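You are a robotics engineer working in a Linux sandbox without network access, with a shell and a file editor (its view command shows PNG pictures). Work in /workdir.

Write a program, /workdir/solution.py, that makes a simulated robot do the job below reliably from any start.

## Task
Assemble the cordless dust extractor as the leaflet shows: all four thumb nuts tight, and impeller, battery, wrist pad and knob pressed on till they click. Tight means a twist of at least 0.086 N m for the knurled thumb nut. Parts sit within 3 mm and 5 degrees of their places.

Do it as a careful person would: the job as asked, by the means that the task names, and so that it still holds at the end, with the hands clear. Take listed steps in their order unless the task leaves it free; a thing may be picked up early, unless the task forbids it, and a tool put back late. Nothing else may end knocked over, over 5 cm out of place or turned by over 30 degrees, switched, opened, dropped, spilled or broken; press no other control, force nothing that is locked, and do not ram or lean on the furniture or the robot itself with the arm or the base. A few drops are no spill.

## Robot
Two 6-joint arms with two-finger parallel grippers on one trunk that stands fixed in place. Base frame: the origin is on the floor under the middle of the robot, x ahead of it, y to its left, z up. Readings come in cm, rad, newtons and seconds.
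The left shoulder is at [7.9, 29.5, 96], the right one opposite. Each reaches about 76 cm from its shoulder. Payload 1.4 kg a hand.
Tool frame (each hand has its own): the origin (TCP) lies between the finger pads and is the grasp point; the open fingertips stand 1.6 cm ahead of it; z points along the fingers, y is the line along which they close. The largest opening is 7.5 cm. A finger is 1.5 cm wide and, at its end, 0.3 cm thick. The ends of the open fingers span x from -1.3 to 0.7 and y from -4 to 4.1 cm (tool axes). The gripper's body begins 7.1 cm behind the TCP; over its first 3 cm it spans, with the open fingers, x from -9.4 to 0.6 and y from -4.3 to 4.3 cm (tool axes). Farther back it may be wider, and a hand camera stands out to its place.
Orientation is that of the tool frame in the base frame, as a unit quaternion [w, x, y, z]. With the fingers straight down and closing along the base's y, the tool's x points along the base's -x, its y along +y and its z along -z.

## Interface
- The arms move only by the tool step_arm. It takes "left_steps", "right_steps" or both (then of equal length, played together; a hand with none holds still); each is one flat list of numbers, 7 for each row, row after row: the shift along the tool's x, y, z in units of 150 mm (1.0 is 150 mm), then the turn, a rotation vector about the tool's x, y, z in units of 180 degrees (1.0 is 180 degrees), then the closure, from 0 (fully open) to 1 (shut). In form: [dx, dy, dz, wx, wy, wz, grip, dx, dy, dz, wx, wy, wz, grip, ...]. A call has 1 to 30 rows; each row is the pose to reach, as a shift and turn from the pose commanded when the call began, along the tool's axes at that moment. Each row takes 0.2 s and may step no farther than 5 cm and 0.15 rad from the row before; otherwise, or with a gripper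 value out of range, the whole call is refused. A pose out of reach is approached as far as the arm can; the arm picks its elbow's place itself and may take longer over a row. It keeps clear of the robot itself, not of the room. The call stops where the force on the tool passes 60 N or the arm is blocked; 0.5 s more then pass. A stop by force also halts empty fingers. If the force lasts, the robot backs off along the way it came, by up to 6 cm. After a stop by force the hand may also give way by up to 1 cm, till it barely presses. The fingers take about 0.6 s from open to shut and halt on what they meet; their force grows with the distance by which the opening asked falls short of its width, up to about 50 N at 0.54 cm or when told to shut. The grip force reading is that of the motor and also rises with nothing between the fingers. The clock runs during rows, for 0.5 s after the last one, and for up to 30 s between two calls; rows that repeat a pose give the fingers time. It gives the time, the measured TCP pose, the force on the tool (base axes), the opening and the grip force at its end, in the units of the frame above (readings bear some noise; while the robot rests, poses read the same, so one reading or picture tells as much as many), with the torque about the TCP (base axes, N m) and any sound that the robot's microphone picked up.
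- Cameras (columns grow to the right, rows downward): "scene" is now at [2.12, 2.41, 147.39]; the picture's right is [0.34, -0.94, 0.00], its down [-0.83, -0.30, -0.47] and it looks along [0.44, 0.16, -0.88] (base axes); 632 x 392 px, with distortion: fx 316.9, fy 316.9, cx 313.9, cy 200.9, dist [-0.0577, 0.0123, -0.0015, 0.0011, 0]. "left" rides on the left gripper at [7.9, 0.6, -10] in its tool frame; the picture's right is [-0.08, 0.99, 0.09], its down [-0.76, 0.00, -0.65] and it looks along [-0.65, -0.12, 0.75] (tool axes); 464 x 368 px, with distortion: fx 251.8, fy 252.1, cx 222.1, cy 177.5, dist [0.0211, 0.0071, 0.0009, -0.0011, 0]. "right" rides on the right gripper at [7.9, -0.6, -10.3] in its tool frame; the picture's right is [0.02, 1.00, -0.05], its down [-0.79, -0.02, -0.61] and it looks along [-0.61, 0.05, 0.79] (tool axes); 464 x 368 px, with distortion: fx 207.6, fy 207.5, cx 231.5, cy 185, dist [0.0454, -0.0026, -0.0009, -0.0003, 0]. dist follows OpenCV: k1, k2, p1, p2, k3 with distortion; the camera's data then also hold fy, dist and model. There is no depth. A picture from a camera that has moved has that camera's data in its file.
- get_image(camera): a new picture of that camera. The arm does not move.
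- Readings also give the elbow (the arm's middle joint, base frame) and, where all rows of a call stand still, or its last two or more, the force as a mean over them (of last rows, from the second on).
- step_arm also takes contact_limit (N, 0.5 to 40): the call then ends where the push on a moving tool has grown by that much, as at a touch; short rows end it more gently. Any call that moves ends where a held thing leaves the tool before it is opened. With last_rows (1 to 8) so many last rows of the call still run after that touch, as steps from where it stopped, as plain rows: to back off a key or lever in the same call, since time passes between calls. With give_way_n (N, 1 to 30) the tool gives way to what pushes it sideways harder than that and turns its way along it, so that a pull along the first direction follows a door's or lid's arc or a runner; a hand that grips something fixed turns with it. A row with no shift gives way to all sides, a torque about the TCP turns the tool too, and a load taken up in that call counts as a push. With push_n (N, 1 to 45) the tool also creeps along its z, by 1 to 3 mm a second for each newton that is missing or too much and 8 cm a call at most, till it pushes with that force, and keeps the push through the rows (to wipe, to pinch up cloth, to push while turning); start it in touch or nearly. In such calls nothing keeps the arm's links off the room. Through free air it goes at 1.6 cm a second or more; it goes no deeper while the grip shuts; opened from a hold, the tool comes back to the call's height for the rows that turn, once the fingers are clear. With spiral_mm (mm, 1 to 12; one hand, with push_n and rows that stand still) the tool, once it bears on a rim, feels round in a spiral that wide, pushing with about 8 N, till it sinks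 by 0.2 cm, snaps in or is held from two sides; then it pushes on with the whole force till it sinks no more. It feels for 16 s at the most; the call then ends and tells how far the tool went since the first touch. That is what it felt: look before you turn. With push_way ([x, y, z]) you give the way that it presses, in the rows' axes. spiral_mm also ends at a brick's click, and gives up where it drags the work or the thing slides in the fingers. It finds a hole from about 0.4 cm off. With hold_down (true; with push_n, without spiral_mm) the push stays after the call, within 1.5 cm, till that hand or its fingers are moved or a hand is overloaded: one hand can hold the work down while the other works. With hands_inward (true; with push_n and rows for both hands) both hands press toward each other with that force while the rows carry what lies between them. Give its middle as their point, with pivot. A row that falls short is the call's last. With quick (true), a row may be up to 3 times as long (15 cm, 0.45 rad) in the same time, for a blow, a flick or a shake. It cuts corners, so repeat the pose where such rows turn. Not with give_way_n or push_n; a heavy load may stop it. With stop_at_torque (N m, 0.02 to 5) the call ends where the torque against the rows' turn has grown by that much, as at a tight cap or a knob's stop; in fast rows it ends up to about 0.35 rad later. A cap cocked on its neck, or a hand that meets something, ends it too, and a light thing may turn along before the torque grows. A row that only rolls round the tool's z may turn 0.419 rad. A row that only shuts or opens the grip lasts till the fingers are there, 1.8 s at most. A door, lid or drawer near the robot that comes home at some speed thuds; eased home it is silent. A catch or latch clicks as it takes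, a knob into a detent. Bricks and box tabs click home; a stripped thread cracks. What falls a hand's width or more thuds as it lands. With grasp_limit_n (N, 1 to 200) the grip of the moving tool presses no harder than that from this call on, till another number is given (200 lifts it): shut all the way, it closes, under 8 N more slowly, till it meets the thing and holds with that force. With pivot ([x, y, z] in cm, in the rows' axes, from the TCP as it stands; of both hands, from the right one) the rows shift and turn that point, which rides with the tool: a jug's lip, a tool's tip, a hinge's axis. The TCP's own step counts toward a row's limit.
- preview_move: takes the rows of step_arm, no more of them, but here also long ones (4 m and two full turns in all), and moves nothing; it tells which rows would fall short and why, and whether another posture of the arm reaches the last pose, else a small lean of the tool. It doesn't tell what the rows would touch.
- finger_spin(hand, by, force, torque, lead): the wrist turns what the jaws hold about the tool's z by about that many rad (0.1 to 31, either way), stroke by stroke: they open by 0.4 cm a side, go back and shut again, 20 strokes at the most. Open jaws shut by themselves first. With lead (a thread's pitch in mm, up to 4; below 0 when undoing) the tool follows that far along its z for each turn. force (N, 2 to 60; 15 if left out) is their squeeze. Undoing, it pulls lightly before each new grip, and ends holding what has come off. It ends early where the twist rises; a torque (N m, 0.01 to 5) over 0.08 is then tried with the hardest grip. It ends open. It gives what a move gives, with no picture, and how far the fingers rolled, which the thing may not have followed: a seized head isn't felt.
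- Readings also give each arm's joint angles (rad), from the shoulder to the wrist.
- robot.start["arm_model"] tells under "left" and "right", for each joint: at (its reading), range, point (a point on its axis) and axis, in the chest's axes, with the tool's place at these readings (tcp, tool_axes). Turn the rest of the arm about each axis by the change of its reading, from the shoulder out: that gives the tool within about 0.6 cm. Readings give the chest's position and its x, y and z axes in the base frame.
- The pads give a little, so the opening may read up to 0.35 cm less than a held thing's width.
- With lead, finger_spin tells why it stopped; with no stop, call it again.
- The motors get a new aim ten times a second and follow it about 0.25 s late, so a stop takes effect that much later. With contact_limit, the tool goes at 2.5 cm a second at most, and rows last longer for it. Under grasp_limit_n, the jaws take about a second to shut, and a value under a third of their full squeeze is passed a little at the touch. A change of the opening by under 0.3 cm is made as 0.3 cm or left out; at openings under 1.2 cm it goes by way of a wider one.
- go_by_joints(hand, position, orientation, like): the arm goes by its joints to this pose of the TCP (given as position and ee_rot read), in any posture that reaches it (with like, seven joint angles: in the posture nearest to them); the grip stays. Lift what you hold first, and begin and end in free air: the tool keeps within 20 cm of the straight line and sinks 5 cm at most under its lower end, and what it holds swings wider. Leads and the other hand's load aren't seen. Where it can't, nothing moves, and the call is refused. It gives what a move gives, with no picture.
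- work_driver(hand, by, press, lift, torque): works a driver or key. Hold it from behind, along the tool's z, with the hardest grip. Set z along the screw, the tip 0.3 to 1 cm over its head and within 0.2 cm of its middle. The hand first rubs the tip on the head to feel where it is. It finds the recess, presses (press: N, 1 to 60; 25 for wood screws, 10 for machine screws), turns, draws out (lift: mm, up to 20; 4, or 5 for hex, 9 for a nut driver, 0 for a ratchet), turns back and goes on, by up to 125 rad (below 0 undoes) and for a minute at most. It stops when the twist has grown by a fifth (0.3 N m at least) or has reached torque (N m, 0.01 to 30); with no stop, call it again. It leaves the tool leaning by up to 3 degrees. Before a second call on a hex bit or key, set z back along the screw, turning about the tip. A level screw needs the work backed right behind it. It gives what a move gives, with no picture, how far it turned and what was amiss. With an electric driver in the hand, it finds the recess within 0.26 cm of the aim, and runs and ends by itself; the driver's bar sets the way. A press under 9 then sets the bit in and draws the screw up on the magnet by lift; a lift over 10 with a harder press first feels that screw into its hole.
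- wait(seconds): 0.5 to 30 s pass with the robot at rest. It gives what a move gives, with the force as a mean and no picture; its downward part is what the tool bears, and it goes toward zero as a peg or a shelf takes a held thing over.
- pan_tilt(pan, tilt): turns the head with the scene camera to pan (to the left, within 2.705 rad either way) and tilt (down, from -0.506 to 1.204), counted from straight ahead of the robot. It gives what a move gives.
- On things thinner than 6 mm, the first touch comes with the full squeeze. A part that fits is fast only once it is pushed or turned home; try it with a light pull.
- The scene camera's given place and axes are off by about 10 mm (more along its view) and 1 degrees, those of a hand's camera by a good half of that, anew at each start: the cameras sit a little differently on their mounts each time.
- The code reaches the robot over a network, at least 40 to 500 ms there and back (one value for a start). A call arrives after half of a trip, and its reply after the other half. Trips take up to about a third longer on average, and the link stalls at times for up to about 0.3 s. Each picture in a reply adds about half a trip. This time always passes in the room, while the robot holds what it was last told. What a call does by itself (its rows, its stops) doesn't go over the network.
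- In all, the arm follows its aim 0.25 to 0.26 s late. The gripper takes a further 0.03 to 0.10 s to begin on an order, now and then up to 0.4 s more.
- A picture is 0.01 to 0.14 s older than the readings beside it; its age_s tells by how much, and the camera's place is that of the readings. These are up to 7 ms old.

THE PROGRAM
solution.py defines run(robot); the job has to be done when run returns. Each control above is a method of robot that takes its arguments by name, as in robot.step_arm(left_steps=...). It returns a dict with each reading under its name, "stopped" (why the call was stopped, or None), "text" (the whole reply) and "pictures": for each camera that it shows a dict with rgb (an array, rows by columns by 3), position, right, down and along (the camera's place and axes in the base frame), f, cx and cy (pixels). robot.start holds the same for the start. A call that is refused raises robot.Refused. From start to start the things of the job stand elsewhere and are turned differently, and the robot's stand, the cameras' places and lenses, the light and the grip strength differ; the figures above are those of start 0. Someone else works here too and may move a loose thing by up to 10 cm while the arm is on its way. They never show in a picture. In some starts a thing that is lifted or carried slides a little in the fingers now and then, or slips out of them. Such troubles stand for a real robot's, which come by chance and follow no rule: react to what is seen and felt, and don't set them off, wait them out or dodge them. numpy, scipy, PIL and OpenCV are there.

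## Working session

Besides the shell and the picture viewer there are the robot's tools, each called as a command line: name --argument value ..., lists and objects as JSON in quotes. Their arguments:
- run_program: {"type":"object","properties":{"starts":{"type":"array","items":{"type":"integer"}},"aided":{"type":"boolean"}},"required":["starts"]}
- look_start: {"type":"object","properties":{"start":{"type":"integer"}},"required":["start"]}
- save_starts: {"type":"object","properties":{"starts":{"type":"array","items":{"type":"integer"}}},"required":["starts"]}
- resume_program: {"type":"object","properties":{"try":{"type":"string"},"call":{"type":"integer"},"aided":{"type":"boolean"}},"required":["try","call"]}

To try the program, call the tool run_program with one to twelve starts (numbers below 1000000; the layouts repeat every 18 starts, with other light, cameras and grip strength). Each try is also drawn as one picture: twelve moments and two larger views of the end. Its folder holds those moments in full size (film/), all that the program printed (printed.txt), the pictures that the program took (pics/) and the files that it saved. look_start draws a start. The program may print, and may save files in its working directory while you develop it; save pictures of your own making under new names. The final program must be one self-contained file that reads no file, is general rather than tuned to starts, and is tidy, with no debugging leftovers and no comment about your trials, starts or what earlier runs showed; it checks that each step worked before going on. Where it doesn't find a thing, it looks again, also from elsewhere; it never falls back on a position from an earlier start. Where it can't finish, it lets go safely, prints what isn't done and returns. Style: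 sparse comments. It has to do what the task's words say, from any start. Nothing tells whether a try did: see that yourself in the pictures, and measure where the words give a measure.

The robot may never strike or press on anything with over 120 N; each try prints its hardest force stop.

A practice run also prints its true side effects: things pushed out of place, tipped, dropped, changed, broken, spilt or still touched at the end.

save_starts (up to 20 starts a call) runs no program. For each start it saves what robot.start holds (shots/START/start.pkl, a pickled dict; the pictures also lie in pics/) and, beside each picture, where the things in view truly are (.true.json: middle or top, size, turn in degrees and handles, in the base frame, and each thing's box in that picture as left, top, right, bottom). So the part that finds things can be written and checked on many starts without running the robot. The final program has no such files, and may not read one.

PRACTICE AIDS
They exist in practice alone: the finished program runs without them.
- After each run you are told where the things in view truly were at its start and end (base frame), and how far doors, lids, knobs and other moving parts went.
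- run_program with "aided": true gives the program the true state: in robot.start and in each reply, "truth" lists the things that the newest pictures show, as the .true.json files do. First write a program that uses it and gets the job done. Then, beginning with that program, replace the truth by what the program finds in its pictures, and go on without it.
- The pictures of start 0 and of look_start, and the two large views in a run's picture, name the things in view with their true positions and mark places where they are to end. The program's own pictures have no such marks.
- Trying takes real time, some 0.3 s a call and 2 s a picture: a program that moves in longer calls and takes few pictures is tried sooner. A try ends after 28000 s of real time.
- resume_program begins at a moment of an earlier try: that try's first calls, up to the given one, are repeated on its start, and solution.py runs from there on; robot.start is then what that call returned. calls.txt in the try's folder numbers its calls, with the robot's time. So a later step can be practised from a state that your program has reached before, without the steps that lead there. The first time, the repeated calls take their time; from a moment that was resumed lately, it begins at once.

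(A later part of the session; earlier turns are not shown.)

```bash
cd /workdir && sed -n 1,420p src/i_job.py
```

```text
# ---------------------------------------------------------------- the job

@dataclasses.dataclass
class Step:
    """A part comes down from rise above its seat, meets its guide at entry, and is in it once lower than inside.
    It is lined up by the fitted things of the kinds in base. plug is 1 for a square part that goes into
    its guide, and -1 for one that goes over it; a snug one is brought in over a corner from the start."""
    kind: Kind
    seat: np.ndarray
    rise: float
    entry: float
    inside: float
    base: tuple = FIRM
    clicks: bool = False
    plug: int = 0
    snug: bool = False


STEPS = [*(Step(DAMPER, shift(*at, PLATE), 5.5, 4.05, 3.6) for at in STUDS),
         Step(FRAME, shift(*FAN, 2.93), 4.5, 3.02, 2.55),
         Step(IMPELLER, shift(*FAN, 3.43), 3.5, 1.95, 1.4, (FRAME,), clicks=True),
         *(Step(NUT, shift(*STUDS[k], 5.8), 2.0, 0.23, 0.155, (*FIRM, FRAME)) for k in (0, 3, 1, 2)),
         Step(BATTERY, shift(*BAY, DECK), 3.0, 1.1, 1.3, clicks=True, plug=1),
         Step(PAD, shift(*BAY, DECK), 3.6, 1.1, 0.6, clicks=True, plug=-1, snug=True),
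         Step(KNOB, shift(*SHAFT, 1.6), 2.8, 1.0, 0.65, clicks=True),
         Step(HOOD, shift(*FAN, DECK), 6.5, 0.5, 0.2, (*FIRM, FRAME), plug=-1),
         Step(FILTER, shift(*FAN, 7.4), 4.2, 2.4, 1.9, plug=1),
         Step(GRILLE, shift(*FAN, 9.3), 2.5, 0.5, 0.15, plug=1, snug=True)]
PECKS = 0.1 * np.array([(0, 0), (0, 0), (1, 0), (-1, 0), (0, 1), (0, -1), (2, 0), (-2, 0)])
CORNERS = (-1, 1), (1, 1), (-1, -1), (1, -1)
EASY, RETRIES = 9, 10
NUT_TURNS, NUT_OPENING, TIGHT = 6.4, 3.2, 0.14


class Job(Hands):
    def get_ready(self):
        for arm in self.arms:
            arm.follow(arm.sweep(arm.q, arm.cal.joints(self.rest(arm.side))))
        for pan in (0, 0.25, -0.25):
            with contextlib.suppress(Trouble):
                view = self.take_bearings(pan)
                self.find([view], CHASSIS)
            if self.things:
                break
        else:
            raise Trouble("the chassis is not in sight")
        self.chassis = self.things[0]
        self.chassis.T, self.chassis.seat = slide_to(flat(self.chassis.T), self.level, view.T[:3, 3]), np.eye(4)
        for kind in (IMPELLER, FRAME, PAD, HOOD, FILTER, GRILLE, BATTERY):
            self.find([view], kind)
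        views = []
        for arm in self.arms[::-1]:
            views += self.calibrate(arm)
            self.arms[0].cal.x[:3] = arm.cal.x[:3]
            self.sight_shelf(view)
            DEV["tag"] = "survey"  #dev
            slants = [(0, -20, 0), (0, -35, 0), (0, 0, 0), (0, 15, 0), (60, -20, 0), (-60, -20, 0), (0, 30, 0), (0, 50, 0)]
            views += filter(None, (self.peer(arm, apply(self.board.T, [-10, y * arm.side, 1]), 24, slants, 1.6) for y in (4, 20, 36)))
        self.find_small(views, [DAMPER, NUT, KNOB])

    def take_stock(self):
        """Checks from the head that the large things are still where they were."""
        view = self.overview()
        whole = self.assembly((*FIRM, FRAME, IMPELLER))[1]
        for thing in [self.chassis] + [t for t in self.things if t.seat is None and t.grip is None and not t.kind.small]:
            kind = dataclasses.replace(CHASSIS, shape=whole) if thing is self.chassis else thing.kind
            known = self.things
            self.things = [t for t in known if t is not thing and (t.seat is None or thing is not self.chassis)]
            fit = Fit(view, kind.shape, thing.T, spread(0.5, 0.05, 0.3, 3), self.in_the_way(view, thing.middle), (3, 2, 2))
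            say("  stock", kind.name, fit.share, fit.count, showgap(gap(fit.T, thing.T)))  #dev
            if fit.share < 0.65:
                fit = self.find_large(view, kind, thing.T[:3, 3] + lattice((-6, 6, 2), (-6, 6, 2), (0, 0, 1)))
            self.things = known
            if fit and (norm(gap(fit.T, thing.T)[:2]) > 0.5 or abs(gap(fit.T, thing.T)[5]) > 3 * DEG):
                thing.T = fit.T
        self.move_chassis(pose(rot_z(yaw_of(self.chassis.T)), (*self.chassis.T[:2, 3], self.level)))

    def recover(self):
        """After trouble: gets the hand clear and empty, and looks at how things now lie."""
        arm = self.active
        if arm:
            self.spoiled.append(arm.bound_for)
            if arm.hemmed_in:
                arm.back_off()
            arm.relax()
            if arm.held and (self.clicked or not arm.held.fills(arm.width)):
                self.lose(arm.held, arm.tool[:3, 3])
                arm.held = None
            if not arm.held:
                arm.grip(min(max(arm.width + 0.8, arm.opening), 7.5))
            if arm.tool[2, 3] < self.level + 14:
                arm.rise(5.5)
        self.take_stock()
        if arm and arm.held:
            self.put_aside(arm)

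    def fetch(self, step):
        """Gives the arm once it holds the step's part as the seat needs it; None after a move that only prepares that."""
        kind = step.kind
        if self.missing(kind):
            self.seek(kind, self.last_seen.get(kind))
        if not self.loose(kind):
            raise Trouble(f"no {kind.name} is to be seen")
        if kind in (FILTER, GRILLE) and remoteness(self.loose(kind)[0].T) > 3 and self.rake(self.loose(kind)[0]):
            return None
        strays = [part for part in self.loose(kind) if (abs(apply(inv(self.chassis.T), part.middle)[:2]) < CHASSIS.size[:2]).all()]
        parts = sorted(strays or self.loose(kind), key=lambda part: (part.tries, part.kind.small and tilt_of(part.T) > 0.3))
        upright = [part for part in parts if not kind.small or tilt_of(part.T) < 0.3]
        puts = self.holds(parts[0], self.chassis.T @ step.seat, step.rise)
        if not puts:
            raise Trouble(f"the seat of the {kind.name} is out of reach")
        strain, arm, hold, tool, part = min(((*self.carry(self.holds(part, part.T, ways=puts), puts), part) for part in upright),
                                            key=lambda plan: plan[0] + 3 * plan[4].tries, default=[np.inf] * 5)
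        say("plan", strain, min(p[0] for p in puts.values()))  #dev
        part = parts[0] if strain == np.inf else part
        part.tries += 1
        if strain < np.inf:
            if strain < EASY or not self.relay(part, puts, strain - 4):
                self.pick(arm, part, hold, tool)
                return arm
        elif part not in upright:
            self.stand_up(part)
        elif not self.relay(part, puts) and not any(self.relay(thing, {}) for thing in self.hindrances(part)):
            raise Trouble(f"the {kind.name} cannot be got at")
        part.tries -= 1
        return None

    def insert(self, arm, step):
        """Brings the held part into its guide and down; gives its seat, turned to suit."""
        part, gauged = arm.held, None
        seat = step.seat @ self.turned_to_suit(arm, self.chassis.T @ step.seat, step.rise)
        self.peek(arm, shift(z=step.rise) @ self.chassis.T @ seat @ inv(part.grip), step.base)
        self.travel(arm, shift(z=step.rise) @ self.chassis.T @ seat @ inv(part.grip))

        def sight(slant):
            view = self.look(arm)
            self.sight_held(view, part)
            self.sight_base(view, step.base)
            return shift(z=step.entry) @ self.chassis.T @ seat @ slant @ inv(part.grip)

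        def depth():
            return arm.height(self.chassis.T @ seat @ inv(part.grip), part.grip[:3, 3])

        inward = apply(inv(self.chassis.T @ seat), shoulder(arm.side))[:2]
        corners = sorted(CORNERS, key=lambda corner: -inward @ corner)
        for attempt, offset in enumerate(PECKS):
            if part.kind is NUT and (attempt % 3 == 0 or norm(gap(part.grip, gauged)[:3]) > 0.1):
                gauged = self.gauge(arm, shift(z=step.entry) @ seat, sight)
                offset = 0 * offset
            turn = (attempt + step.snug) % 4
            if step.plug and turn:
                self.slide_in(arm, step, seat, sight, np.multiply(corners[turn // 3], 0.33 if attempt else 0.26))
            else:
                aside = rot_z(yaw_of(inv(part.grip) @ pose(FINGERS_DOWN))) @ (*offset * (not step.plug), 0)
                self.peck(arm, step, functools.partial(sight, shift(*aside)))
            if part.kind is NUT:
                say("  blind", showgap(gap(inv(self.chassis.T) @ arm.tool @ part.grip, seat)))  #dev
                sight(shift())
            say("PECK", attempt, "height", depth(), showgap(gap(inv(self.chassis.T) @ arm.tool @ part.grip, seat)), dev_where(self, arm, seat))  #dev
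            if depth() < step.inside + 0.04 * min(step.entry, 0.5) * attempt or self.clicked and step.clicks:
                if step.entry > 1.2:
                    arm.lower(self.chassis.T @ seat @ inv(part.grip), part.grip[:3, 3])
                if part.kind is not NUT or self.start_nut(arm, seat):
                    return seat
            arm.undip(1.7)
        raise Trouble(f"the {part.kind.name} does not go into its place")

    def peck(self, arm, step, sight):
        """Dips the held part onto the mouth of its guide, and a little farther."""
        goal = self.line_up(arm, sight, arm.held.grip[:3, 3], 0.05)
        point = arm.held.grip[:3, 3]
        arm.dip(goal, point, 2)
        if step.entry < 1:
            arm.dip(shift(z=-min(step.entry + 0.05, 0.45)) @ goal, point, 3)
        else:
            arm.lower(shift(z=-1) @ goal, point)

    def gauge(self, arm, top, sight):
        """Rests a nut off centre on the top of its stud; the touch tells how far from the camera it is held. Gives its grip."""
        nut = arm.held
        goal = self.line_up(arm, functools.partial(sight, shift(*0.36 * nut.grip[1, :3])), nut.grip[:3, 3], 0.07)
        arm.dip(shift(z=-0.2) @ goal, nut.grip[:3, 3], 2)
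        sight(shift())
        height = (self.chassis.T @ top)[2, 3]
        say("GAUGE", showgap(gap(inv(self.chassis.T) @ nut.T, top)), showgap(gap(inv(self.chassis.T) @ slide_to(nut.T, height, (arm.tool @ arm.cal.mount)[:3, 3]), top)), true_rel("nut", top), (inv(self.chassis.T) @ arm.tool)[:3, 0])  #dev
        if abs(nut.T[2, 3] - height) < 0.35:
            nut.grip = inv(arm.tool) @ slide_to(nut.T, height, (arm.tool @ arm.cal.mount)[:3, 3])
        arm.undip(0.7)
        return nut.grip

    def slide_in(self, arm, step, seat, sight, corner):
        """Dips one corner of a square part beside its guide, slides it up against the guide, and levels the part."""
        part = arm.held
        aside = -step.plug * np.r_[corner, 0]
        tilt = pose(rot(0.2 * np.cross(UP, np.r_[np.sign(corner) / part.kind.size[:2], 0])))
        goal = self.line_up(arm, functools.partial(sight, shift(*aside + 0.2 * UP) @ tilt), part.grip[:3, 3], 0.06)
        point, push = part.grip[:3, 3], (self.chassis.T @ seat)[:3, :3] @ unit(-aside)
        arm.dip(shift(z=-0.2) @ goal, point, 2)
        for T, force in ((shift(*-0.1 * (np.sign(aside) + UP)) @ tilt, 3), (shift(z=-0.3), 2), (shift(z=-min(step.entry, 1)), 0)):
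            say("  slide", showgap(gap(inv(self.chassis.T @ seat) @ arm.tool @ part.grip, shift(z=step.entry))), aside)  #dev
            tool = shift(z=step.entry) @ self.chassis.T @ seat @ T @ inv(part.grip)
            arm.follow(arm.line(tool, 0.25), extra=arm.bearing(force * push - (3 - force / 2) * UP, point))

    def press(self, arm, point, lowest):
        """Bears down ever harder, easing off in between, till something clicks or the tool point sinks too far."""
        aim, push = arm.aim, arm.bearing(-UP, point)
        with contextlib.suppress(Trouble):
            for force in (20, 33, 44, 54):
                if self.clicked or apply(arm.tool, point)[2] < lowest:
                    break
                ramp = [*range(0, force - 5, 5), force - 4, force - 2]
                arm.play([aim + newtons * push for newtons in (*ramp[1:], force, *ramp[::-1])])
                say("  press", force, apply(arm.tool, point)[2] - lowest, [0, 0, force], (self.look(arm), [true_rel(k, s.seat) for s in STEPS for k in [s.kind.name] if k in DEV["tag"]])[1] if DEV["truth"] and force > 40 else "")  #dev
            arm.relax()

    def press_with_tips(self, part):
        takes = self.holds(part, part.T)
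        _, arm, _, tool = self.carry(takes, takes)
        if arm is None:
            raise Trouble(f"the {part.kind.name} cannot be got at")
        tool = shift(z=part.kind.size[2] - part.kind.floor) @ tool
        say("TIPS", arm.hand, np.arccos(-tool[2, 2]) / DEG)  #dev

        def sight():
            self.sight_base(self.look(arm))
            return shift(z=1) @ part.T @ tool

        self.travel(arm, shift(z=3) @ part.T @ tool, 0.7 if part.kind.small else 0.3)
        self.line_up(arm, sight, TIPS, 0.1)
        arm.lower(part.T @ tool, TIPS)
        self.press(arm, TIPS, apply(part.T @ tool, TIPS)[2] - 0.8)
        arm.rise(3.5)
        if not self.clicked:
            raise Trouble(f"the {part.kind.name} did not click")

    def seen_in_seat(self, part, view):
        kind = part.kind
        prior = spread(0.5, 0.02, 0.3, 0.1) if kind.small else spread(0.5, 0.05, 2, 4)
        with contextlib.suppress(Trouble):
            self.sight_base(view)
        others = self.in_the_way(view, part.middle, part)
        fit = search(view, kind.shape, [part.T], prior, others, 10, 2, (4, 3, 2))
        if fit and not kind.small:
            fit = refine(view, kind.shape, fit, prior, others, part.T)
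        say("CONFIRM", view.n, kind.name, fit and (round(float(fit.share), 2), int(fit.count), round(float(off_line(part.middle, fit.eye, Thing(kind, fit.T).middle)), 2), round(float(norm(gap(fit.T, part.T)[3:5]) / DEG), 1)), true_rel(kind.name, part.seat)); dev_fit(view, kind, fit)  #dev
        return bool(fit and fit.share > 0.55 and fit.count > 25 and norm(gap(fit.T, part.T)[3:5]) < 3 * DEG
                    and off_line(part.middle, fit.eye, Thing(kind, fit.T).middle) < 0.28)

    def sits(self, part, arm=None):
        """Checks by eye that a part sits in its seat, first with the arm that let go of it; else counts it as loose or lost."""
        views = [self.look(arm)] if arm else []
        if views and self.seen_in_seat(part, views[0]):
            return True
        more = self.glance(part.middle)
        if any(self.seen_in_seat(part, view) for view in more):
            return True
        fit = None if part.kind.small else max(filter(None, (self.askew(part, view) for view in views + more)), key=merit, default=None)
        say("  askew", fit and (fit.share, fit.count, showgap(gap(fit.T, part.T))))  #dev
        if fit and fit.share > 0.7 and fit.count > 60:
            part.seat, part.T, part.eye = None, fit.T, fit.eye
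        else:
            self.lose(part, part.middle)
        return False

    def askew(self, part, view):
        """The best fit of a large part that lies tilted or too high on its seat."""
        shape, prior, others = part.kind.shape, spread(1.5, 1, 10, 10), self.in_the_way(view, part.middle, part)
        guesses = [nudge(part.T, np.r_[0, 0, lift, x, y, 0]) for lift, x, y in lattice((0.5, 2.5, 3), (-0.2, 0.2, 3), (-0.2, 0.2, 3))]
        fit = search(view, shape, guesses, prior, others, 25, 6)
        return fit and refine(view, shape, fit, prior, others)

    def fit(self, arm, step):
        part = arm.held
        DEV["tag"] = "put " + part.kind.name  #dev
        seat = self.insert(arm, step)
        with contextlib.suppress(Trouble):
            if step.clicks and not self.clicked:
                arm.play([arm.aim] * 3, 0, grasp_limit_n=200.0)
                self.press(arm, part.grip[:3, 3], (self.chassis.T @ seat)[2, 3] - 0.6)
        self.release(arm, max(step.entry + 1, part.kind.headroom))
        part.seat, part.T = seat, self.chassis.T @ seat
        return part

    def place(self, step):
        """Gives the step's part once it is in its seat. One that was lost over its seat may be in it already."""
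        part = next((t for t in self.things if t.kind is step.kind and t.seat is not None
                     and norm(gap(t.seat, step.seat)[:2]) < 1), None)
        if not part and norm((self.last_seen.get(step.kind, np.inf) - (self.chassis.T @ step.seat)[:3, 3])[:2]) < 7:
            if self.missing(step.kind):
                self.things.append(Thing(step.kind, self.chassis.T @ step.seat, seat=step.seat))
                part = self.things[-1] if self.sits(self.things[-1]) else None
        if not part:
            arm = next(filter(None, (self.fetch(step) for _ in range(5))), None)
            if arm is None:
                raise Trouble(f"the {step.kind.name} cannot be brought to its place")
            part = self.fit(arm, step)
        try:
            if step.clicks and not self.clicked:
                self.press_with_tips(part)
        finally:
            seated = self.sits(part, self.active)
        if not seated:
            raise Trouble(f"the {step.kind.name} does not sit in its place")
        return part

    def start_nut(self, arm, seat):
        """Gives the nut its first turn, in the grip that brought it; tells whether it then stands a light pull."""
        nut, axis, boxes, path = arm.held, (self.chassis.T @ seat)[:3, 3], self.obstacles(arm), []
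        for angle in np.arange(1, 17) * 0.12:
            q = arm.cal.joints(shift(*axis) @ spin(-angle) @ shift(*-axis) @ arm.tool, 0.05)
            if q is None or self.clearance(arm, q, NUT_OPENING, boxes, True) < 0.2:
                break
            path.append(q)
        if path:
            arm.follow(path + path[-1:], extra=arm.bearing(-2 * UP, TIPS))
        nut.turned = 0.12 * len(path)
        say("  started", nut.turned, arm.twist, dev_where(self, arm, seat))  #dev
        return nut.turned < 0.5 or self.stands_pull(arm, seat)

    def stands_pull(self, arm, seat):
        nut, down = arm.held, arm.tool
        arm.undip(0.7)
        view = self.look(arm)
        self.sight_held(view, nut)
        group, shape = self.assembly((*FIRM, FRAME))
        fit = search(view, shape, [self.chassis.T], spread(0.5, 0.3, 1.5, 1.5), self.in_the_way(view, nut.middle, *group), 16)
        say("PULL", view.n, showgap(gap(arm.tool, down)), fit.share, off_line(nut.T[:3, 3], fit.eye, (fit.T @ seat)[:3, 3]), true_rel("nut", seat), [t["tilt"] for t in truth_of("chassis")]); dev_fit(view, CHASSIS, fit)  #dev
        if fit and fit.share > 0.5 and off_line(nut.T[:3, 3], fit.eye, (fit.T @ seat)[:3, 3]) > 0.25:
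            return False
        arm.dip(down, TIPS)
        return True

    def stroke_plan(self, nut):
        """The arm and pitch that can turn a nut through the widest angle, and the yaws where a stroke begins and ends."""
        axis, plans = nut.T[:3, 3], []
        for arm, pitch in itertools.product(self.arms, PITCHES):
            boxes, yaws = self.obstacles(arm, nut), heading(arm.side, axis) + np.linspace(1.8, -1.8, 37)
            strains = [self.strain(arm, grip_pose(axis, yaw, pitch), NUT_OPENING, boxes, 2) for yaw in yaws]
            for first, last in itertools.combinations(range(len(yaws)), 2):
                if last - first <= 24:
                    cost = np.mean(strains[first:last + 1]) + abs(pitch - 0.2) * 3 + 40 * max(pitch - 0.4, 0) + (arm is not self.active)
                    plans.append((cost + 120 / (last - first), arm, pitch, yaws[first], yaws[last]))
        cost, *plan = min(plans, key=lambda plan: plan[0])
        if cost == np.inf:
            raise Trouble("a thumb nut cannot be got at")
        return plan

    def tighten(self, nut):
        """Runs a nut down with a grip light enough to slip, then twists it with a firm one till it is tight."""
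        arm, pitch, begin, end = self.stroke_plan(nut)
        nut.hold = NUT.holds[0]
        say("TIGHTEN", arm.hand, pitch / DEG, begin - end); DEV["tag"] = "tighten"  #dev

        def at(yaw):
            return grip_pose(nut.T[:3, 3], yaw, pitch)

        def swing(a, b, push=0.0, pace=0.125):
            n = int(abs(b - a) / pace) + 1
            path = [arm.cal.joints(at(a + (b - a) * k / n)) for k in (*range(1, n), n - 0.4, n - 0.1, n)]
            if any(q is None for q in path):
                raise Trouble("the nut has moved out of reach")
            arm.follow(path, extra=arm.bearing(-push * UP, TIPS))

        def sight():
            self.sight_base(self.look(arm), (*FIRM, FRAME))
            return at(begin)

        def pinch(squeeze):
            arm.grip(0, squeeze)
            if not nut.fills(arm.width):
                raise Trouble("the fingers missed a thumb nut")

        def twist():
            """The twist read along a few short, firm strokes."""
            yaw, readings = begin, []
            pinch(40)
            while yaw > max(end + 0.1, begin - 0.7) and sum(r > nut.drag + TIGHT for r in readings) < 2:
                swing(yaw, yaw - 0.15, 8, 0.05)
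                yaw -= 0.15
                readings.append(arm.twist)
                if arm.twist > nut.drag + 1.6 * TIGHT:
                    readings.append(arm.twist)
            arm.grip(NUT_OPENING)
            swing(yaw, begin)
            nut.turned += begin - yaw
            sight()
            say("  TWIST", nut.turned / 2 / np.pi, readings, true_rel("nut", nut.seat))  #dev
            return readings

        self.travel(arm, shift(z=2) @ at(begin), NUT_OPENING)
        arm.glide(sight(), pace=1.0)
        if nut.turned < 3:
            nut.drag = np.clip(np.median(twist()), 0.03, 0.15)
        due = NUT_TURNS * 2 * np.pi
        for count in itertools.count(1):
            if nut.turned > due:
                if sum(r > nut.drag + TIGHT for r in twist()) >= 2:
                    nut.seat, nut.T = nut.seat @ shift(z=-0.4), nut.T @ shift(z=-0.4)
                    arm.rise(2.5)
                    return
                due = nut.turned + 2
            if nut.turned > 2 * NUT_TURNS * 2 * np.pi:
                nut.turned /= 2
                raise Trouble("a thumb nut does not come tight")
            pinch(12)
            swing(begin, end, 2)
            nut.turned += begin - end
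            say("  stroke", nut.turned / 2 / np.pi, arm.twist, arm.width, showgap(gap(arm.tool, at(end))))  #dev
            if not nut.fills(arm.width):
                raise Trouble("the fingers slipped off a thumb nut")
            arm.grip(NUT_OPENING)
            swing(end, begin)
            if count % 3 == 0 or nut.turned > due - 5:
                sight()

    def persist(self, action, *args):
        """Tries an action again after each trouble, up to a limit."""
        for attempt in itertools.count():
            try:
```

```bash
cd /workdir && sed -n 420,441p src/i_job.py; cat src/z_main.py; cat src/h_hands.py
```

```text
            try:
                if attempt:
                    self.recover()
                return action(*args)
            except (Trouble, self.robot.Refused):
                say("TROUBLE", sys.exc_info()[1])  #dev
                if attempt >= DEV.get("patience", 9): raise  #dev
                if attempt == RETRIES:
                    raise

    def do(self, step):
        self.sounds.clear()
        self.spoiled.clear()
        if step.kind in (DAMPER, FRAME, NUT, BATTERY):
            self.persist(self.draw_near)
        if step.kind is FRAME:
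            for damper in STEPS[:4]:
                self.persist(self.place, damper)
        part = self.persist(self.place, step)
        if step.kind is NUT and DEV.get("loose nuts"): return  #dev
        if step.kind is NUT:
            self.persist(self.tighten, part)

def run(robot):
    job, left = Job(robot), list(STEPS)
    try:
        job.get_ready()
        while left:
            job.do(left[0])
            left.pop(0)
    except (Trouble, robot.Refused) as trouble:
        print(f"Stopped: {trouble}. Not done: {', '.join(step.kind.name for step in left)}.")
        with contextlib.suppress(Trouble, robot.Refused):
            job.recover()
    with contextlib.suppress(Trouble, robot.Refused):
        job.park()

# ---------------------------------------------------------------- picking up, moving and setting down

HANDY = np.array([34, 0])
PLAIN_SIGHT = 100
FIRM = CHASSIS, PAD, KNOB, HOOD


def too_far(chassis):
    return max(apply(chassis, (*BAY, 0))[0] - 46, apply(chassis, (*FAN, 0))[0] - 45, 0)


def burden(chassis):
    return too_far(chassis) + 25 * wrap(yaw_of(chassis) - np.pi / 2, np.pi) ** 2


def remoteness(T):
    return max(min(norm((T[:3, 3] - shoulder(side))[:2]) for side in (1, -1)) - 60, 0)


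class Hands(Eyes):
    def move_chassis(self, T):
        for thing in self.things:
            if thing.seat is not None:
                thing.T = T @ thing.seat

    def lose(self, thing, point):
        self.things.remove(thing)
        self.last_seen[thing.kind] = np.r_[point[:2], self.level + 0.6]

    def miss(self, thing):
        self.lose(thing, thing.middle)
        raise Trouble(f"the {thing.kind.name} is not where it was")

    def assembly(self, kinds):
        """The fitted things of these kinds, and their shape on the chassis."""
        group = [t for t in self.things if t.seat is not None and t.kind in kinds]
        return group, [solid.moved(t.seat) for t in group for solid in t.kind.shape]

    def sight_base(self, view, kinds=FIRM, slack=0.5):
        """Finds where the chassis stands, by the fitted things of these kinds."""
        level = pose(rot_z(yaw_of(self.chassis.T)), (*self.chassis.T[:2, 3], self.level))
        group, shape = self.assembly(kinds)
        others, prior = self.in_the_way(view, self.chassis.middle, *group), spread(slack, 0.05, 0.12, 3 * slack)
        if len(outline(view, shape, self.chassis.T, others)[0]) < PLAIN_SIGHT and self.active.held:
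            fit = Fit(view, shape, self.chassis.T, spread(0.1, 0.05, 0.12, 0.5), others, (4, 2, 2), level)
            say("  base hidden", view.n, fit.share, fit.count, showgap(gap(fit.T, level))); dev_fit(view, CHASSIS, fit)  #dev
            self.move_chassis(fit.T if fit.share > 0.5 else self.chassis.T)
            return
        fit = Fit(view, shape, self.chassis.T, prior, others, (6, 4, 2, 2), level)
        if fit.share < 0.75:
            guesses = [level @ spin(turn * DEG) for turn in (0, -5, 5)]
            other = refine(view, shape, search(view, shape, guesses, prior, others) or fit, prior, others, level)
            fit = other if merit(other) > 1.15 * merit(fit) else fit
        say("  base", view.n, fit.share, fit.count, showgap(gap(fit.T, level))); dev_fit(view, CHASSIS, fit)  #dev
        if fit.share < (0.35 if norm(gap(fit.T, level)[:3]) < 0.4 else 0.55) or fit.count < 25:
            raise Trouble(f"the {kinds[0].name} is not where it was")
        self.move_chassis(fit.T)

    def peek(self, arm, T, kinds):
        """Where the load would hide the chassis from the tool pose T, sights it from beside that pose."""
        shape, boxes = self.assembly(kinds)[1], self.obstacles(arm)

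        def shown(tool):
            q = arm.cal.joints(tool, 0.03)
            if q is None or tool is not T and self.clearance(arm, q, arm.width, boxes) < 1:
                return 0
            view = arm.foresee(q)
            return len(outline(view, shape, self.chassis.T, [view.fingers, (arm.held.kind.shape, tool @ arm.held.grip)])[0])

        if shown(T) < 1.5 * PLAIN_SIGHT:
            beside = max((T, *(shift(*aside) @ T for radius in (6, 10) for aside in ring(radius, 1, n=8))), key=shown)
            say("PEEK", shown(T), shown(beside))  #dev
            self.travel(arm, beside)
            view = self.look(arm)
            self.sight_held(view, arm.held)
            self.sight_base(view, kinds)

    def sight_small(self, view, thing):
        kind, prior = thing.kind, spread(1, 0.03, 0.1, 5 if thing.lying else 0.1)

        def fit_near(T):
            return search(view, kind.shape, [T], prior, self.in_the_way(view, thing.middle, thing), 18, 2, (5, 3, 2))

        fit = fit_near(thing.T)
        say("  loose", view.n, kind.name, fit and (round(float(fit.share), 2), int(fit.count), showgap(gap(fit.T, thing.T)))); dev_fit(view, kind, fit)  #dev
        screened = box_distances(packed([(self.shelf.T, SHELF.size)]), np.linspace(thing.middle, view.T[:3, 3], 30)).min() < 1
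        if screened and not (fit and fit.share > 0.7 and fit.count > 40):
            return
        over = kind is NUT and not thing.lying and fit_near(thing.T @ pose(FINGERS_DOWN, kind.size[2] * UP))
        if over: say("    over", over.share, merit(over) / merit(fit))  #dev
        if fit and over and over.share > 0.6 and merit(over) > (0.92 if tilt_of(over.T) > 1 else 1.1) * merit(fit):
            thing.T = over.T
            raise Trouble("the thumb nut lies the other way up")
        if not fit or fit.share < (0.42 if thing.lying else 0.5):
            self.miss(thing)
        T = min(perched(kind, fit.T, fit.eye, packed(self.boxes(thing)), 0.2), default=fit.T,
                key=lambda at: off_line(at[:3, 3], thing.eye, thing.T[:3, 3]) + 0.2 * abs(at[2, 3] - thing.T[2, 3]))
        # A grazing view tells little about how far off the part is.
        ray, back = T[:3, 3] - fit.eye, gap(thing.T, T)[:3]
        weighted = ray * [1, 1, 10]
        thing.T = shift(*ray * (weighted @ back) / (weighted @ ray)) @ T if abs(back[2]) < 0.45 else T

    def sight_large(self, view, thing):
        kind, others, prior = thing.kind, self.in_the_way(view, thing.middle, thing), spread(1, 0.4, 4, 6)
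        fit = search(view, kind.shape, [thing.T], prior, others, 18, 2, (5, 3, 2))
        if fit and fit.share < 0.7:
            guesses = [thing.T @ spin(turn * DEG) for turn in range(-14, 15, 7)]
            fit = max(fit, search(view, kind.shape, guesses, prior, others, 45, 5) or fit, key=merit)
        fit = fit and refine(view, kind.shape, fit, prior, others)
        say("  loose", view.n, kind.name, fit and (round(float(fit.share), 2), int(fit.count), showgap(gap(fit.T, thing.T)))); dev_fit(view, kind, fit)  #dev
        if not fit or fit.share < 0.55:
            self.miss(thing)
        doubt, rest = min(((gap(T, fit.T) @ spread(9, 0.25, 1.3, 90) @ gap(T, fit.T), T)
                           for T in resting(kind, fit.T, fit.eye, self.board.T, 0.5)), key=lambda pair: pair[0])
        thing.T = Fit(view, kind.shape, rest, spread(1, 0.02, 0.3, 5), others, (4, 2, 2)).T if doubt < 9 else fit.T
        say("    rest", doubt, showgap(gap(thing.T, rest)))  #dev

    def sight_held(self, view, thing):
        """Finds how the thing sits in the fingers."""
        kind, T, others = thing.kind, view.tool @ thing.grip, [view.fingers]
        prior = spread(0.5, 0.01, 0.2, 0.1) if kind.small else spread(0.5, 0.04, 1, 2)
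        fit = Fit(view, kind.shape, T, prior, others, (6, 4, 2, 2))
        if fit.share < (0.7 if kind.small else 0.85):
            prior = spread(0.5, 0.05, 6, 0.1) if kind.small else spread(0.5, 0.4, 5, 5)
            guesses = [view.tool @ nudge(thing.grip, np.r_[0, 0, 0, 0, turn * DEG, 0]) for turn in (0, -8, 8)]
            other = max(fit, search(view, kind.shape, guesses, prior, others, 20) or fit, key=merit)
            other = other if kind.small else refine(view, kind.shape, other, prior, others, T)
            fit = other if other.share > fit.share + (0.15 if kind.small else 0.05) else fit
        say("  held", view.n, kind.name, fit.share, fit.count, showgap(gap(inv(view.tool) @ fit.T, thing.grip))); dev_fit(view, kind, fit)  #dev
        if fit.share < (0.28 if norm(gap(fit.T, T)[:3]) < 0.15 else 0.45):
            raise Trouble(f"the {kind.name} has shifted in the fingers")
        thing.T, thing.grip = fit.T, inv(view.tool) @ fit.T

    def line_up(self, arm, sight, point, tolerance):
        """Hovers so that a dip lands a tool point as at the pose that sight gives; gives that pose."""
        spare = 0.0
        for attempt in range(9):
            goal = sight()
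            miss, height = arm.landing(goal, point)[0], arm.height(goal, point)
            askew = abs(miss[3:]).max() > (1.5 + 0.2 * attempt) * DEG
            say("  line_up", showgap(miss), "height", height, "elbow", arm.q[2])  #dev
            if (0.25 if arm.held else -0.2) < height < 1.4 and norm(miss[:2]) < tolerance * (1.3 + 0.25 * attempt) and not askew:
                return goal
            spare += 0.2 * (height < 0.25)
            if not 0.25 < height < 1.4 or norm(miss[:2]) > 0.6 or askew:
                arm.hover(goal, point, spare)
            arm.trim(goal, point, tolerance)
        raise Trouble("the hand does not come to rest over its aim")

    def holds(self, thing, T, rise=None, ways=None, skip=None):
        """The least strain and its tool pose on a thing at T, by (arm, pitch, hold): to take it, or to put it there from rise."""
        kind, options = thing.kind, {}
        boxes = {arm: self.obstacles(arm, thing, skip) for arm in self.arms}
        if ways is None:
            ways = itertools.product(self.arms, PITCHES, [hold for hold in kind.holds if not hold.lift])
        for arm, pitch, hold in ways:
            least, outward = np.inf, (T[:3, 3] - shoulder(arm.side)) * [1, 1, 0] @ T[:3, :3]
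            opening = hold.letting_go if rise else hold.opening
            for tool in sorted(kind.turns @ hold.pose(kind.floor, pitch), key=lambda tool: tool[:3, 0] @ outward):
                strain = self.strain(arm, T @ tool, opening, boxes[arm], rise or kind.headroom, limit=least)
                if strain < least:
                    slant = (pitch / DEG - 10) ** 2 / 1200 + bool(rise) * max(abs(pitch / DEG - 5) - 25, 0) / 3
                    least, options[arm, pitch, hold] = strain, (strain + hold.cost + slant, tool)
        return options

    def any_holds(self, thing, skip=None):
        return self.holds(thing, thing.T, None, itertools.product(self.arms, PITCHES, thing.kind.holds), skip)

    @staticmethod
    def carry(takes, puts):
        """The easiest (strain, arm, hold, tool pose) that suits both ends of a carry."""
        return min(((takes[key][0] + puts[key][0], key[0], key[2], takes[key][1]) for key in takes if key in puts),
                   key=lambda plan: plan[0], default=(np.inf, None, None, None))

    def grasp(self, arm, thing, hold, tool, sight):
        """Shuts the fingers on a thing whose pose sight mends from a view; tool is their pose on it."""
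        kind, thing.hold = thing.kind, hold
        say("PICK", kind.name, arm.hand, show(thing.T), "pitch", np.arccos(-(thing.T @ tool)[2, 2]) / DEG, hold.cost); DEV["tag"] = "pick " + kind.name  #dev
        self.travel(arm, above(thing.T @ tool, kind.headroom), hold.opening)
        # Beside the board the last bit goes straight down, as a dip's arc would meet the board's edge.
        ledge = self.level - 0.1 - apply(thing.T @ tool, finger_points(hold.opening))[:, 2].min()
        ledge, looks = ledge * (ledge > 0.3), itertools.count()

        def aim():
            before = thing.T
            sight(self.look(arm))
            if not kind.small and thing.seat is None:
                thing.T = nudge(before, gap(thing.T, before) / max(next(looks), 1))
            q = arm.cal.joints(thing.T @ tool)
            if q is None or self.clearance(arm, q, hold.opening, self.obstacles(arm, thing), True) < -0.1:
                raise Trouble(f"the {kind.name} needs another hold")
            return shift(z=ledge) @ thing.T @ tool

        goal = self.line_up(arm, aim, TIPS, 0.05 + (0.04 if kind.small else 0.07) * hold.slack)
        if ledge:
            arm.dip(goal, TIPS)
            goal = shift(z=-ledge) @ goal
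            arm.glide(shift(z=0.1) @ goal, pace=0.25)
            say("  ledge", ledge, showgap(gap(arm.tool, goal)))  #dev
        grounded = not kind.floor + hold.lift
        arm.dip(goal, TIPS, 3 * grounded)
        say("  dipped", showgap(gap(arm.tool, goal)))  #dev
        landed = arm.tool
        if grounded:
            thing.T = slide_to(thing.T, thing.T[2, 3] + landed[2, 3] - goal[2, 3], (landed @ arm.cal.mount)[:3, 3])
        arm.grip(0, kind.squeeze)
        say("  gripped", arm.width, arm.reply[arm.hand + "_grasp_force"], showgap(gap(arm.tool, landed)))  #dev
        if not thing.fills(arm.width):
            if kind in (DAMPER, NUT, KNOB):
                self.lose(thing, thing.middle)
            raise Trouble(f"the fingers missed the {kind.name}")
        thing.grip = inv(landed) @ thing.T
        thing.grip[1, 3] -= (thing.grip @ tool)[1, 3]

    def pick(self, arm, thing, hold, tool):
        sight = self.sight_small if thing.kind.small else self.sight_large
        self.grasp(arm, thing, hold, tool, lambda view: sight(view, thing))
        arm.held = thing
        arm.rise(thing.kind.headroom)

    @staticmethod
    def release(arm, rise):
        thing = arm.held
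        thing.T = arm.tool @ thing.grip
        arm.grip(thing.hold.letting_go)
        arm.held = thing.grip = None
        arm.rise(rise)

    def turned_to_suit(self, arm, T, rise):
        """Of the poses that are alike to T for the held thing, the turn that is easiest on the arm."""
        thing, boxes = arm.held, self.obstacles(arm)
        strains = [self.strain(arm, T @ turn @ inv(thing.grip), thing.hold.letting_go, boxes, rise, 0.4) for turn in thing.kind.turns]
        if min(strains) == np.inf:
            raise Trouble(f"the {thing.kind.name} cannot be put there as it is held")
        return thing.kind.turns[np.argmin(strains)]

    def set_down(self, arm, goal):
        """Lands the tool at goal and lets go."""
        rise = arm.held.kind.headroom
        say("SET DOWN", arm.held.kind.name, show(goal @ arm.held.grip)); DEV["tag"] = "set down"  #dev
        self.travel(arm, shift(z=rise) @ goal)
        arm.glide(shift(z=0.8) @ goal, pace=1.0)
        arm.dip(goal, TIPS, 3)
        self.release(arm, rise)

    def spots(self, thing):
        """Free places on the board for a thing, from the robot's front outward."""
        kind = thing.kind
        radius = norm(np.subtract(kind.size[:2], kind.size[3])) + kind.size[3]
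        points = apply(self.board.T, lattice((-12, 11, 24), (-36, 36, 73), (BOARD.size[2], BOARD.size[2], 1)))
        lane = shift(x=-too_far(self.chassis.T)) @ self.chassis.T, CHASSIS.size
        room = box_distances(packed([*self.boxes(thing)[2:], lane]), points + 0.2 * UP).min(0) - radius
        spots = []
        for point in sorted(points[room > (1.8 if kind.small else 0.8)], key=lambda p: norm(p[:2] - HANDY)):
            if len(spots) < 10 and all(norm(point - spot) > 5.5 for spot in spots):
                spots.append(point)
        return spots

    def put_aside(self, arm):
        thing = arm.held
        for spot, yaw in itertools.product(sorted(self.spots(thing), key=lambda p: norm(p - thing.middle)), (0, 1, 2)):
            with contextlib.suppress(Trouble):
                T = pose(rot_z(yaw_of(thing.T) + yaw), spot)
                goal = T @ self.turned_to_suit(arm, T, thing.kind.headroom) @ inv(thing.grip)
                break
        else:
            raise Trouble(f"there is no free place for the {thing.kind.name}")
        self.set_down(arm, goal)

    def relay(self, thing, puts, limit=np.inf):
        """Moves a thing to a free place, if it can be to one from which it can be taken as one of puts asks.
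        Does nothing, and gives False, unless the strain of that is under limit."""
        kind, takes, plans = thing.kind, self.any_holds(thing), []
        takes = dict(sorted(takes.items(), key=lambda item: item[1][0])[:12])
        for spot, yaw in itertools.product(self.spots(thing) if takes else (), np.arange(0, 360 / kind.fold, 30) * DEG):
            T = pose(rot_z(yaw), spot)
            strain, *plan = self.carry(takes, self.holds(thing, T, ways=takes))
            if strain < np.inf:
                otherwise = 80 + norm(spot[:2] - HANDY) if norm(spot - thing.middle) > 8 else np.inf
                onward = min(self.carry(self.holds(thing, T, ways=puts), puts)[0], otherwise)
                plans += [(strain / 2 + onward, *plan, T)] * bool(onward < limit)
        if plans:
            _, arm, hold, tool, T = min(plans, key=lambda plan: plan[0])
            self.pick(arm, thing, hold, tool)
            self.set_down(arm, T @ self.turned_to_suit(arm, T, kind.headroom) @ inv(thing.grip))
        return bool(plans)

    def hindrances(self, thing):
        """The loose neighbours that keep the fingers from a thing."""
        near = [t for t in self.things if t is not thing and t.seat is None and norm(t.middle - thing.middle) < 18]
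        return (t for t in near if self.any_holds(thing, t))

    def stand_up(self, thing):
        """Rights a small part: the fingers take it leaning one way and set it down leaning the other.
        One that lies too awkwardly for that is first moved out."""
        kind, tilt = thing.kind, tilt_of(thing.T)
        foot, top = foot_of(kind, thing.T), np.arctan2(thing.T[1, 2], thing.T[0, 2])
        yaws = np.arange(24) * np.pi / 12
        # Each way of facing the part, with how far its top is then tipped forward.
        facings = [(yaw, s * np.pi) for yaw in yaws[::2] for s in (1, -1)] if tilt > 3 else [(top, tilt), (top + np.pi, -tilt)]
        facings += [(yaw, -lean) for yaw, lean in facings if kind is DAMPER]
        anyhow = [dataclasses.replace(hold, width=1.15 * hold.width, give=0.7) for hold in kind.holds if hold.lift]
        spots, boxes = [tuple(spot) for spot in self.spots(thing)], {arm: self.obstacles(arm, thing) for arm in self.arms}

        def at(hold, point, yaw, pitch):
            return pose(rot_z(yaw), point) @ hold.pose(0, pitch)

        @functools.cache
        def strain(arm, hold, *where):
            return self.strain(arm, at(hold, *where), hold.opening, boxes[arm], kind.headroom) + hold.cost

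        def plans(holds, ways):
            for arm, hold, (facing, lean), before, after in itertools.product(self.arms, holds, ways, PITCHES, PITCHES):
                left, first = lean + before - after, strain(arm, hold, tuple(foot), facing, before)
                upright = abs(left) < 21 * DEG
                if first == np.inf or not upright and abs(abs(left) - np.pi / 2) > 21 * DEG:
                    continue
                for spot, yaw in itertools.product(spots, yaws[::2]):
                    cost = first + strain(arm, hold, spot, yaw, after) + 6 * abs(wrap(left, np.pi / 2)) + abs(before) + abs(after)
                    if cost < np.inf and not upright:
                        cost += 20 + strain(arm, kind.holds[1], spot, yaw, -np.sign(left) * PITCHES[-1] * (holds is not anyhow))
                    if cost < np.inf:
                        yield cost, arm, hold, (foot, facing, before), (spot, yaw, after)

        found = list(plans(kind.holds[1:4:2], facings)) or list(plans(anyhow, [(yaw, np.pi / 2) for yaw in yaws]))
        if not found:
            raise Trouble(f"the tipped {kind.name} cannot be got at")
        cost, arm, hold, source, target = min(found, key=lambda plan: plan[0])
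        say("STAND UP", cost, tilt / DEG, np.array([*source[1:], *target[1:]]) / DEG)  #dev
        self.pick(arm, thing, hold, inv(thing.T) @ at(hold, *source))
        self.set_down(arm, at(hold, *target))
        self.lose(thing, thing.middle)

    def pulls(self, body, handles, skip):
        """Each short, free pull of the chassis or of a loose part: how much it helps, the handle, and the way."""
        hx, hy, _, corner = body.kind.size
        sole = np.vstack([oblong(hx, hy, 0.5, corner=corner), lattice((-hx, hx, 20), (0.6 - hy, hy - 0.6, 25), (0.5, 0.5, 1)),
                          lattice((0.6 - hx, hx - 0.6, 18), (-hy, hy, 2), (0.5, 0.5, 1))])
        load, ill = ([t for t in self.things if t.seat is not None], burden) if body is self.chassis else ([body], remoteness)
        boxes = packed(self.boxes(skip, *load)[2:])
        needed = np.minimum(box_distances(boxes, apply(body.T, sole)).min(1) - 0.15, np.where(boxes[1][:, 0] > 0.3, 2, 1.1))

        def overhang(T):
            return max(0.5, (abs(apply(inv(self.board.T) @ T, sole)[:, :2]) - BOARD.size[:2]).max())

        yield 0, None, None
        for handle, bearing in itertools.product(handles, np.arange(-45, 46, 15) * DEG):
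            T, way = flat(body.T), rot_z(bearing) @ [-1, 0, 0]
            for length in range(1, 7):
                point = apply(T, (*handle.seat[:2, 3], 0))
                lever = point - T[:3, 3]
                T = shift(*point + way) @ spin(np.cross(lever, way)[2] / (hy * hy + lever @ lever)) @ shift(*-point) @ T
                if overhang(T) > overhang(body.T) or (box_distances(boxes, apply(T, sole)).min(1) < np.maximum(needed, 0.3)).any():
                    break
                yield ill(body.T) - ill(T) - 0.1 * length, handle, way * length

    def best_pull(self, body, handles, skip=None):
        return max(self.pulls(body, handles, skip), key=lambda pull: pull[0])

    def rake(self, thing):
        """Draws a flat part nearer with the shut fingertips on top of it; False if that cannot help."""
        hx, hy, top, _ = thing.kind.boxes[0][1]
        seats = [shift(*at) for at in lattice((1.4 - hx, hx - 1.4, 4), (1.4 - hy, hy - 1.4, 4), (top, top, 1))]
        spots = sorted((Thing(SPOT, thing.T @ seat, seat=seat) for seat in seats), key=lambda spot: spot.T[0, 3])[:5]
        takes = {spot: self.holds(spot, spot.T) for spot in spots}
        gain, spot, way = self.best_pull(thing, filter(takes.get, spots))
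        if gain < 1:
            return False
        strain, arm, hold, tool = self.carry(takes[spot], takes[spot])
        say("RAKE", round(strain), spot.seat[:2, 3], way[:2], hold.lean, round(remoteness(thing.T), 1)); DEV["tag"] = "rake"  #dev
        self.travel(arm, above(spot.T @ tool, SPOT.headroom), hold.opening)
        self.sight_large(self.look(arm), thing)
        goal = thing.T @ spot.seat @ tool
        arm.glide(shift(z=0.8) @ goal, pace=1.0)
        arm.dip(goal, TIPS, 4)
        say("  raking", showgap(gap(arm.tool, goal)), arm.q)  #dev
        arm.follow(arm.line(shift(*way) @ arm.tool, 0.3), extra=arm.bearing(2 * unit(way) - 5 * UP, TIPS))
        say("  raked", showgap(gap(arm.tool, goal)), self.look(arm) and truth_of(thing.kind.name))  #dev
        arm.rise(SPOT.headroom)
        thing.T = shift(*way) @ thing.T
        self.take_stock()
        return True

    def drag(self, handle, way):
        """Pulls the chassis by a handle, bit by bit, as long as that helps; False if the handle cannot be got at."""
        def sight(view):
            self.sight_base(view, (*FIRM, FRAME), 1.5)
            handle.T = self.chassis.T @ handle.seat

        handle.T = self.chassis.T @ handle.seat
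        takes, start = self.holds(handle, handle.T), self.chassis.T
        self.move_chassis(shift(*way) @ start)
        _, arm, hold, tool = self.carry(takes, self.holds(handle, self.chassis.T @ handle.seat, ways=takes))
        self.move_chassis(start)
        if arm is None:
            return False
        self.grasp(arm, handle, hold, tool, sight)
        first, handle.grip = arm.tool, None
        for _ in range(7):
            gain, _, way = self.best_pull(self.chassis, [handle])
            if gain < 0.7:
                break
            before = arm.tool
            T = shift(*(gap(before, first)[:3] + unit(way) * min(norm(way), 2.5))[:2]) @ first
            if arm.cal.joints(T, 0.1) is None:
                break
            arm.follow(arm.line(T, 0.4), extra=arm.bearing(3 * unit(way), TIPS))
            self.move_chassis(shift(*gap(arm.tool, before)[:2]) @ self.chassis.T)
            sight(self.look(arm))
            say("DRAG", handle.seat[:2, 3], way, show(self.chassis.T), showgap(gap(arm.tool, T)))  #dev
        arm.relax()
        arm.grip(hold.opening)
        arm.rise(handle.kind.headroom)
        sight(self.look(arm))
        return True

    def draw_near(self):
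        """Slides the chassis toward the robot, by a stud or the impeller's hub, as far as that helps and the way is free."""
        handles = self.assembly([IMPELLER])[0] or [Thing(STUD, None, seat=shift(*at)) for at in STUDS]
        for _ in range(4):
            gain, handle, way = self.best_pull(self.chassis, handles)
            if gain > 2.5:
                if not self.drag(handle, way):
                    return
                continue
            if handles[0].kind is STUD or too_far(self.chassis.T) <= 4.5:
                return
            blocking = [t for t in self.things if t.seat is None and self.best_pull(self.chassis, handles, t)[0] > 3]
            if not blocking or not self.relay(blocking[0], {}):
                return
```

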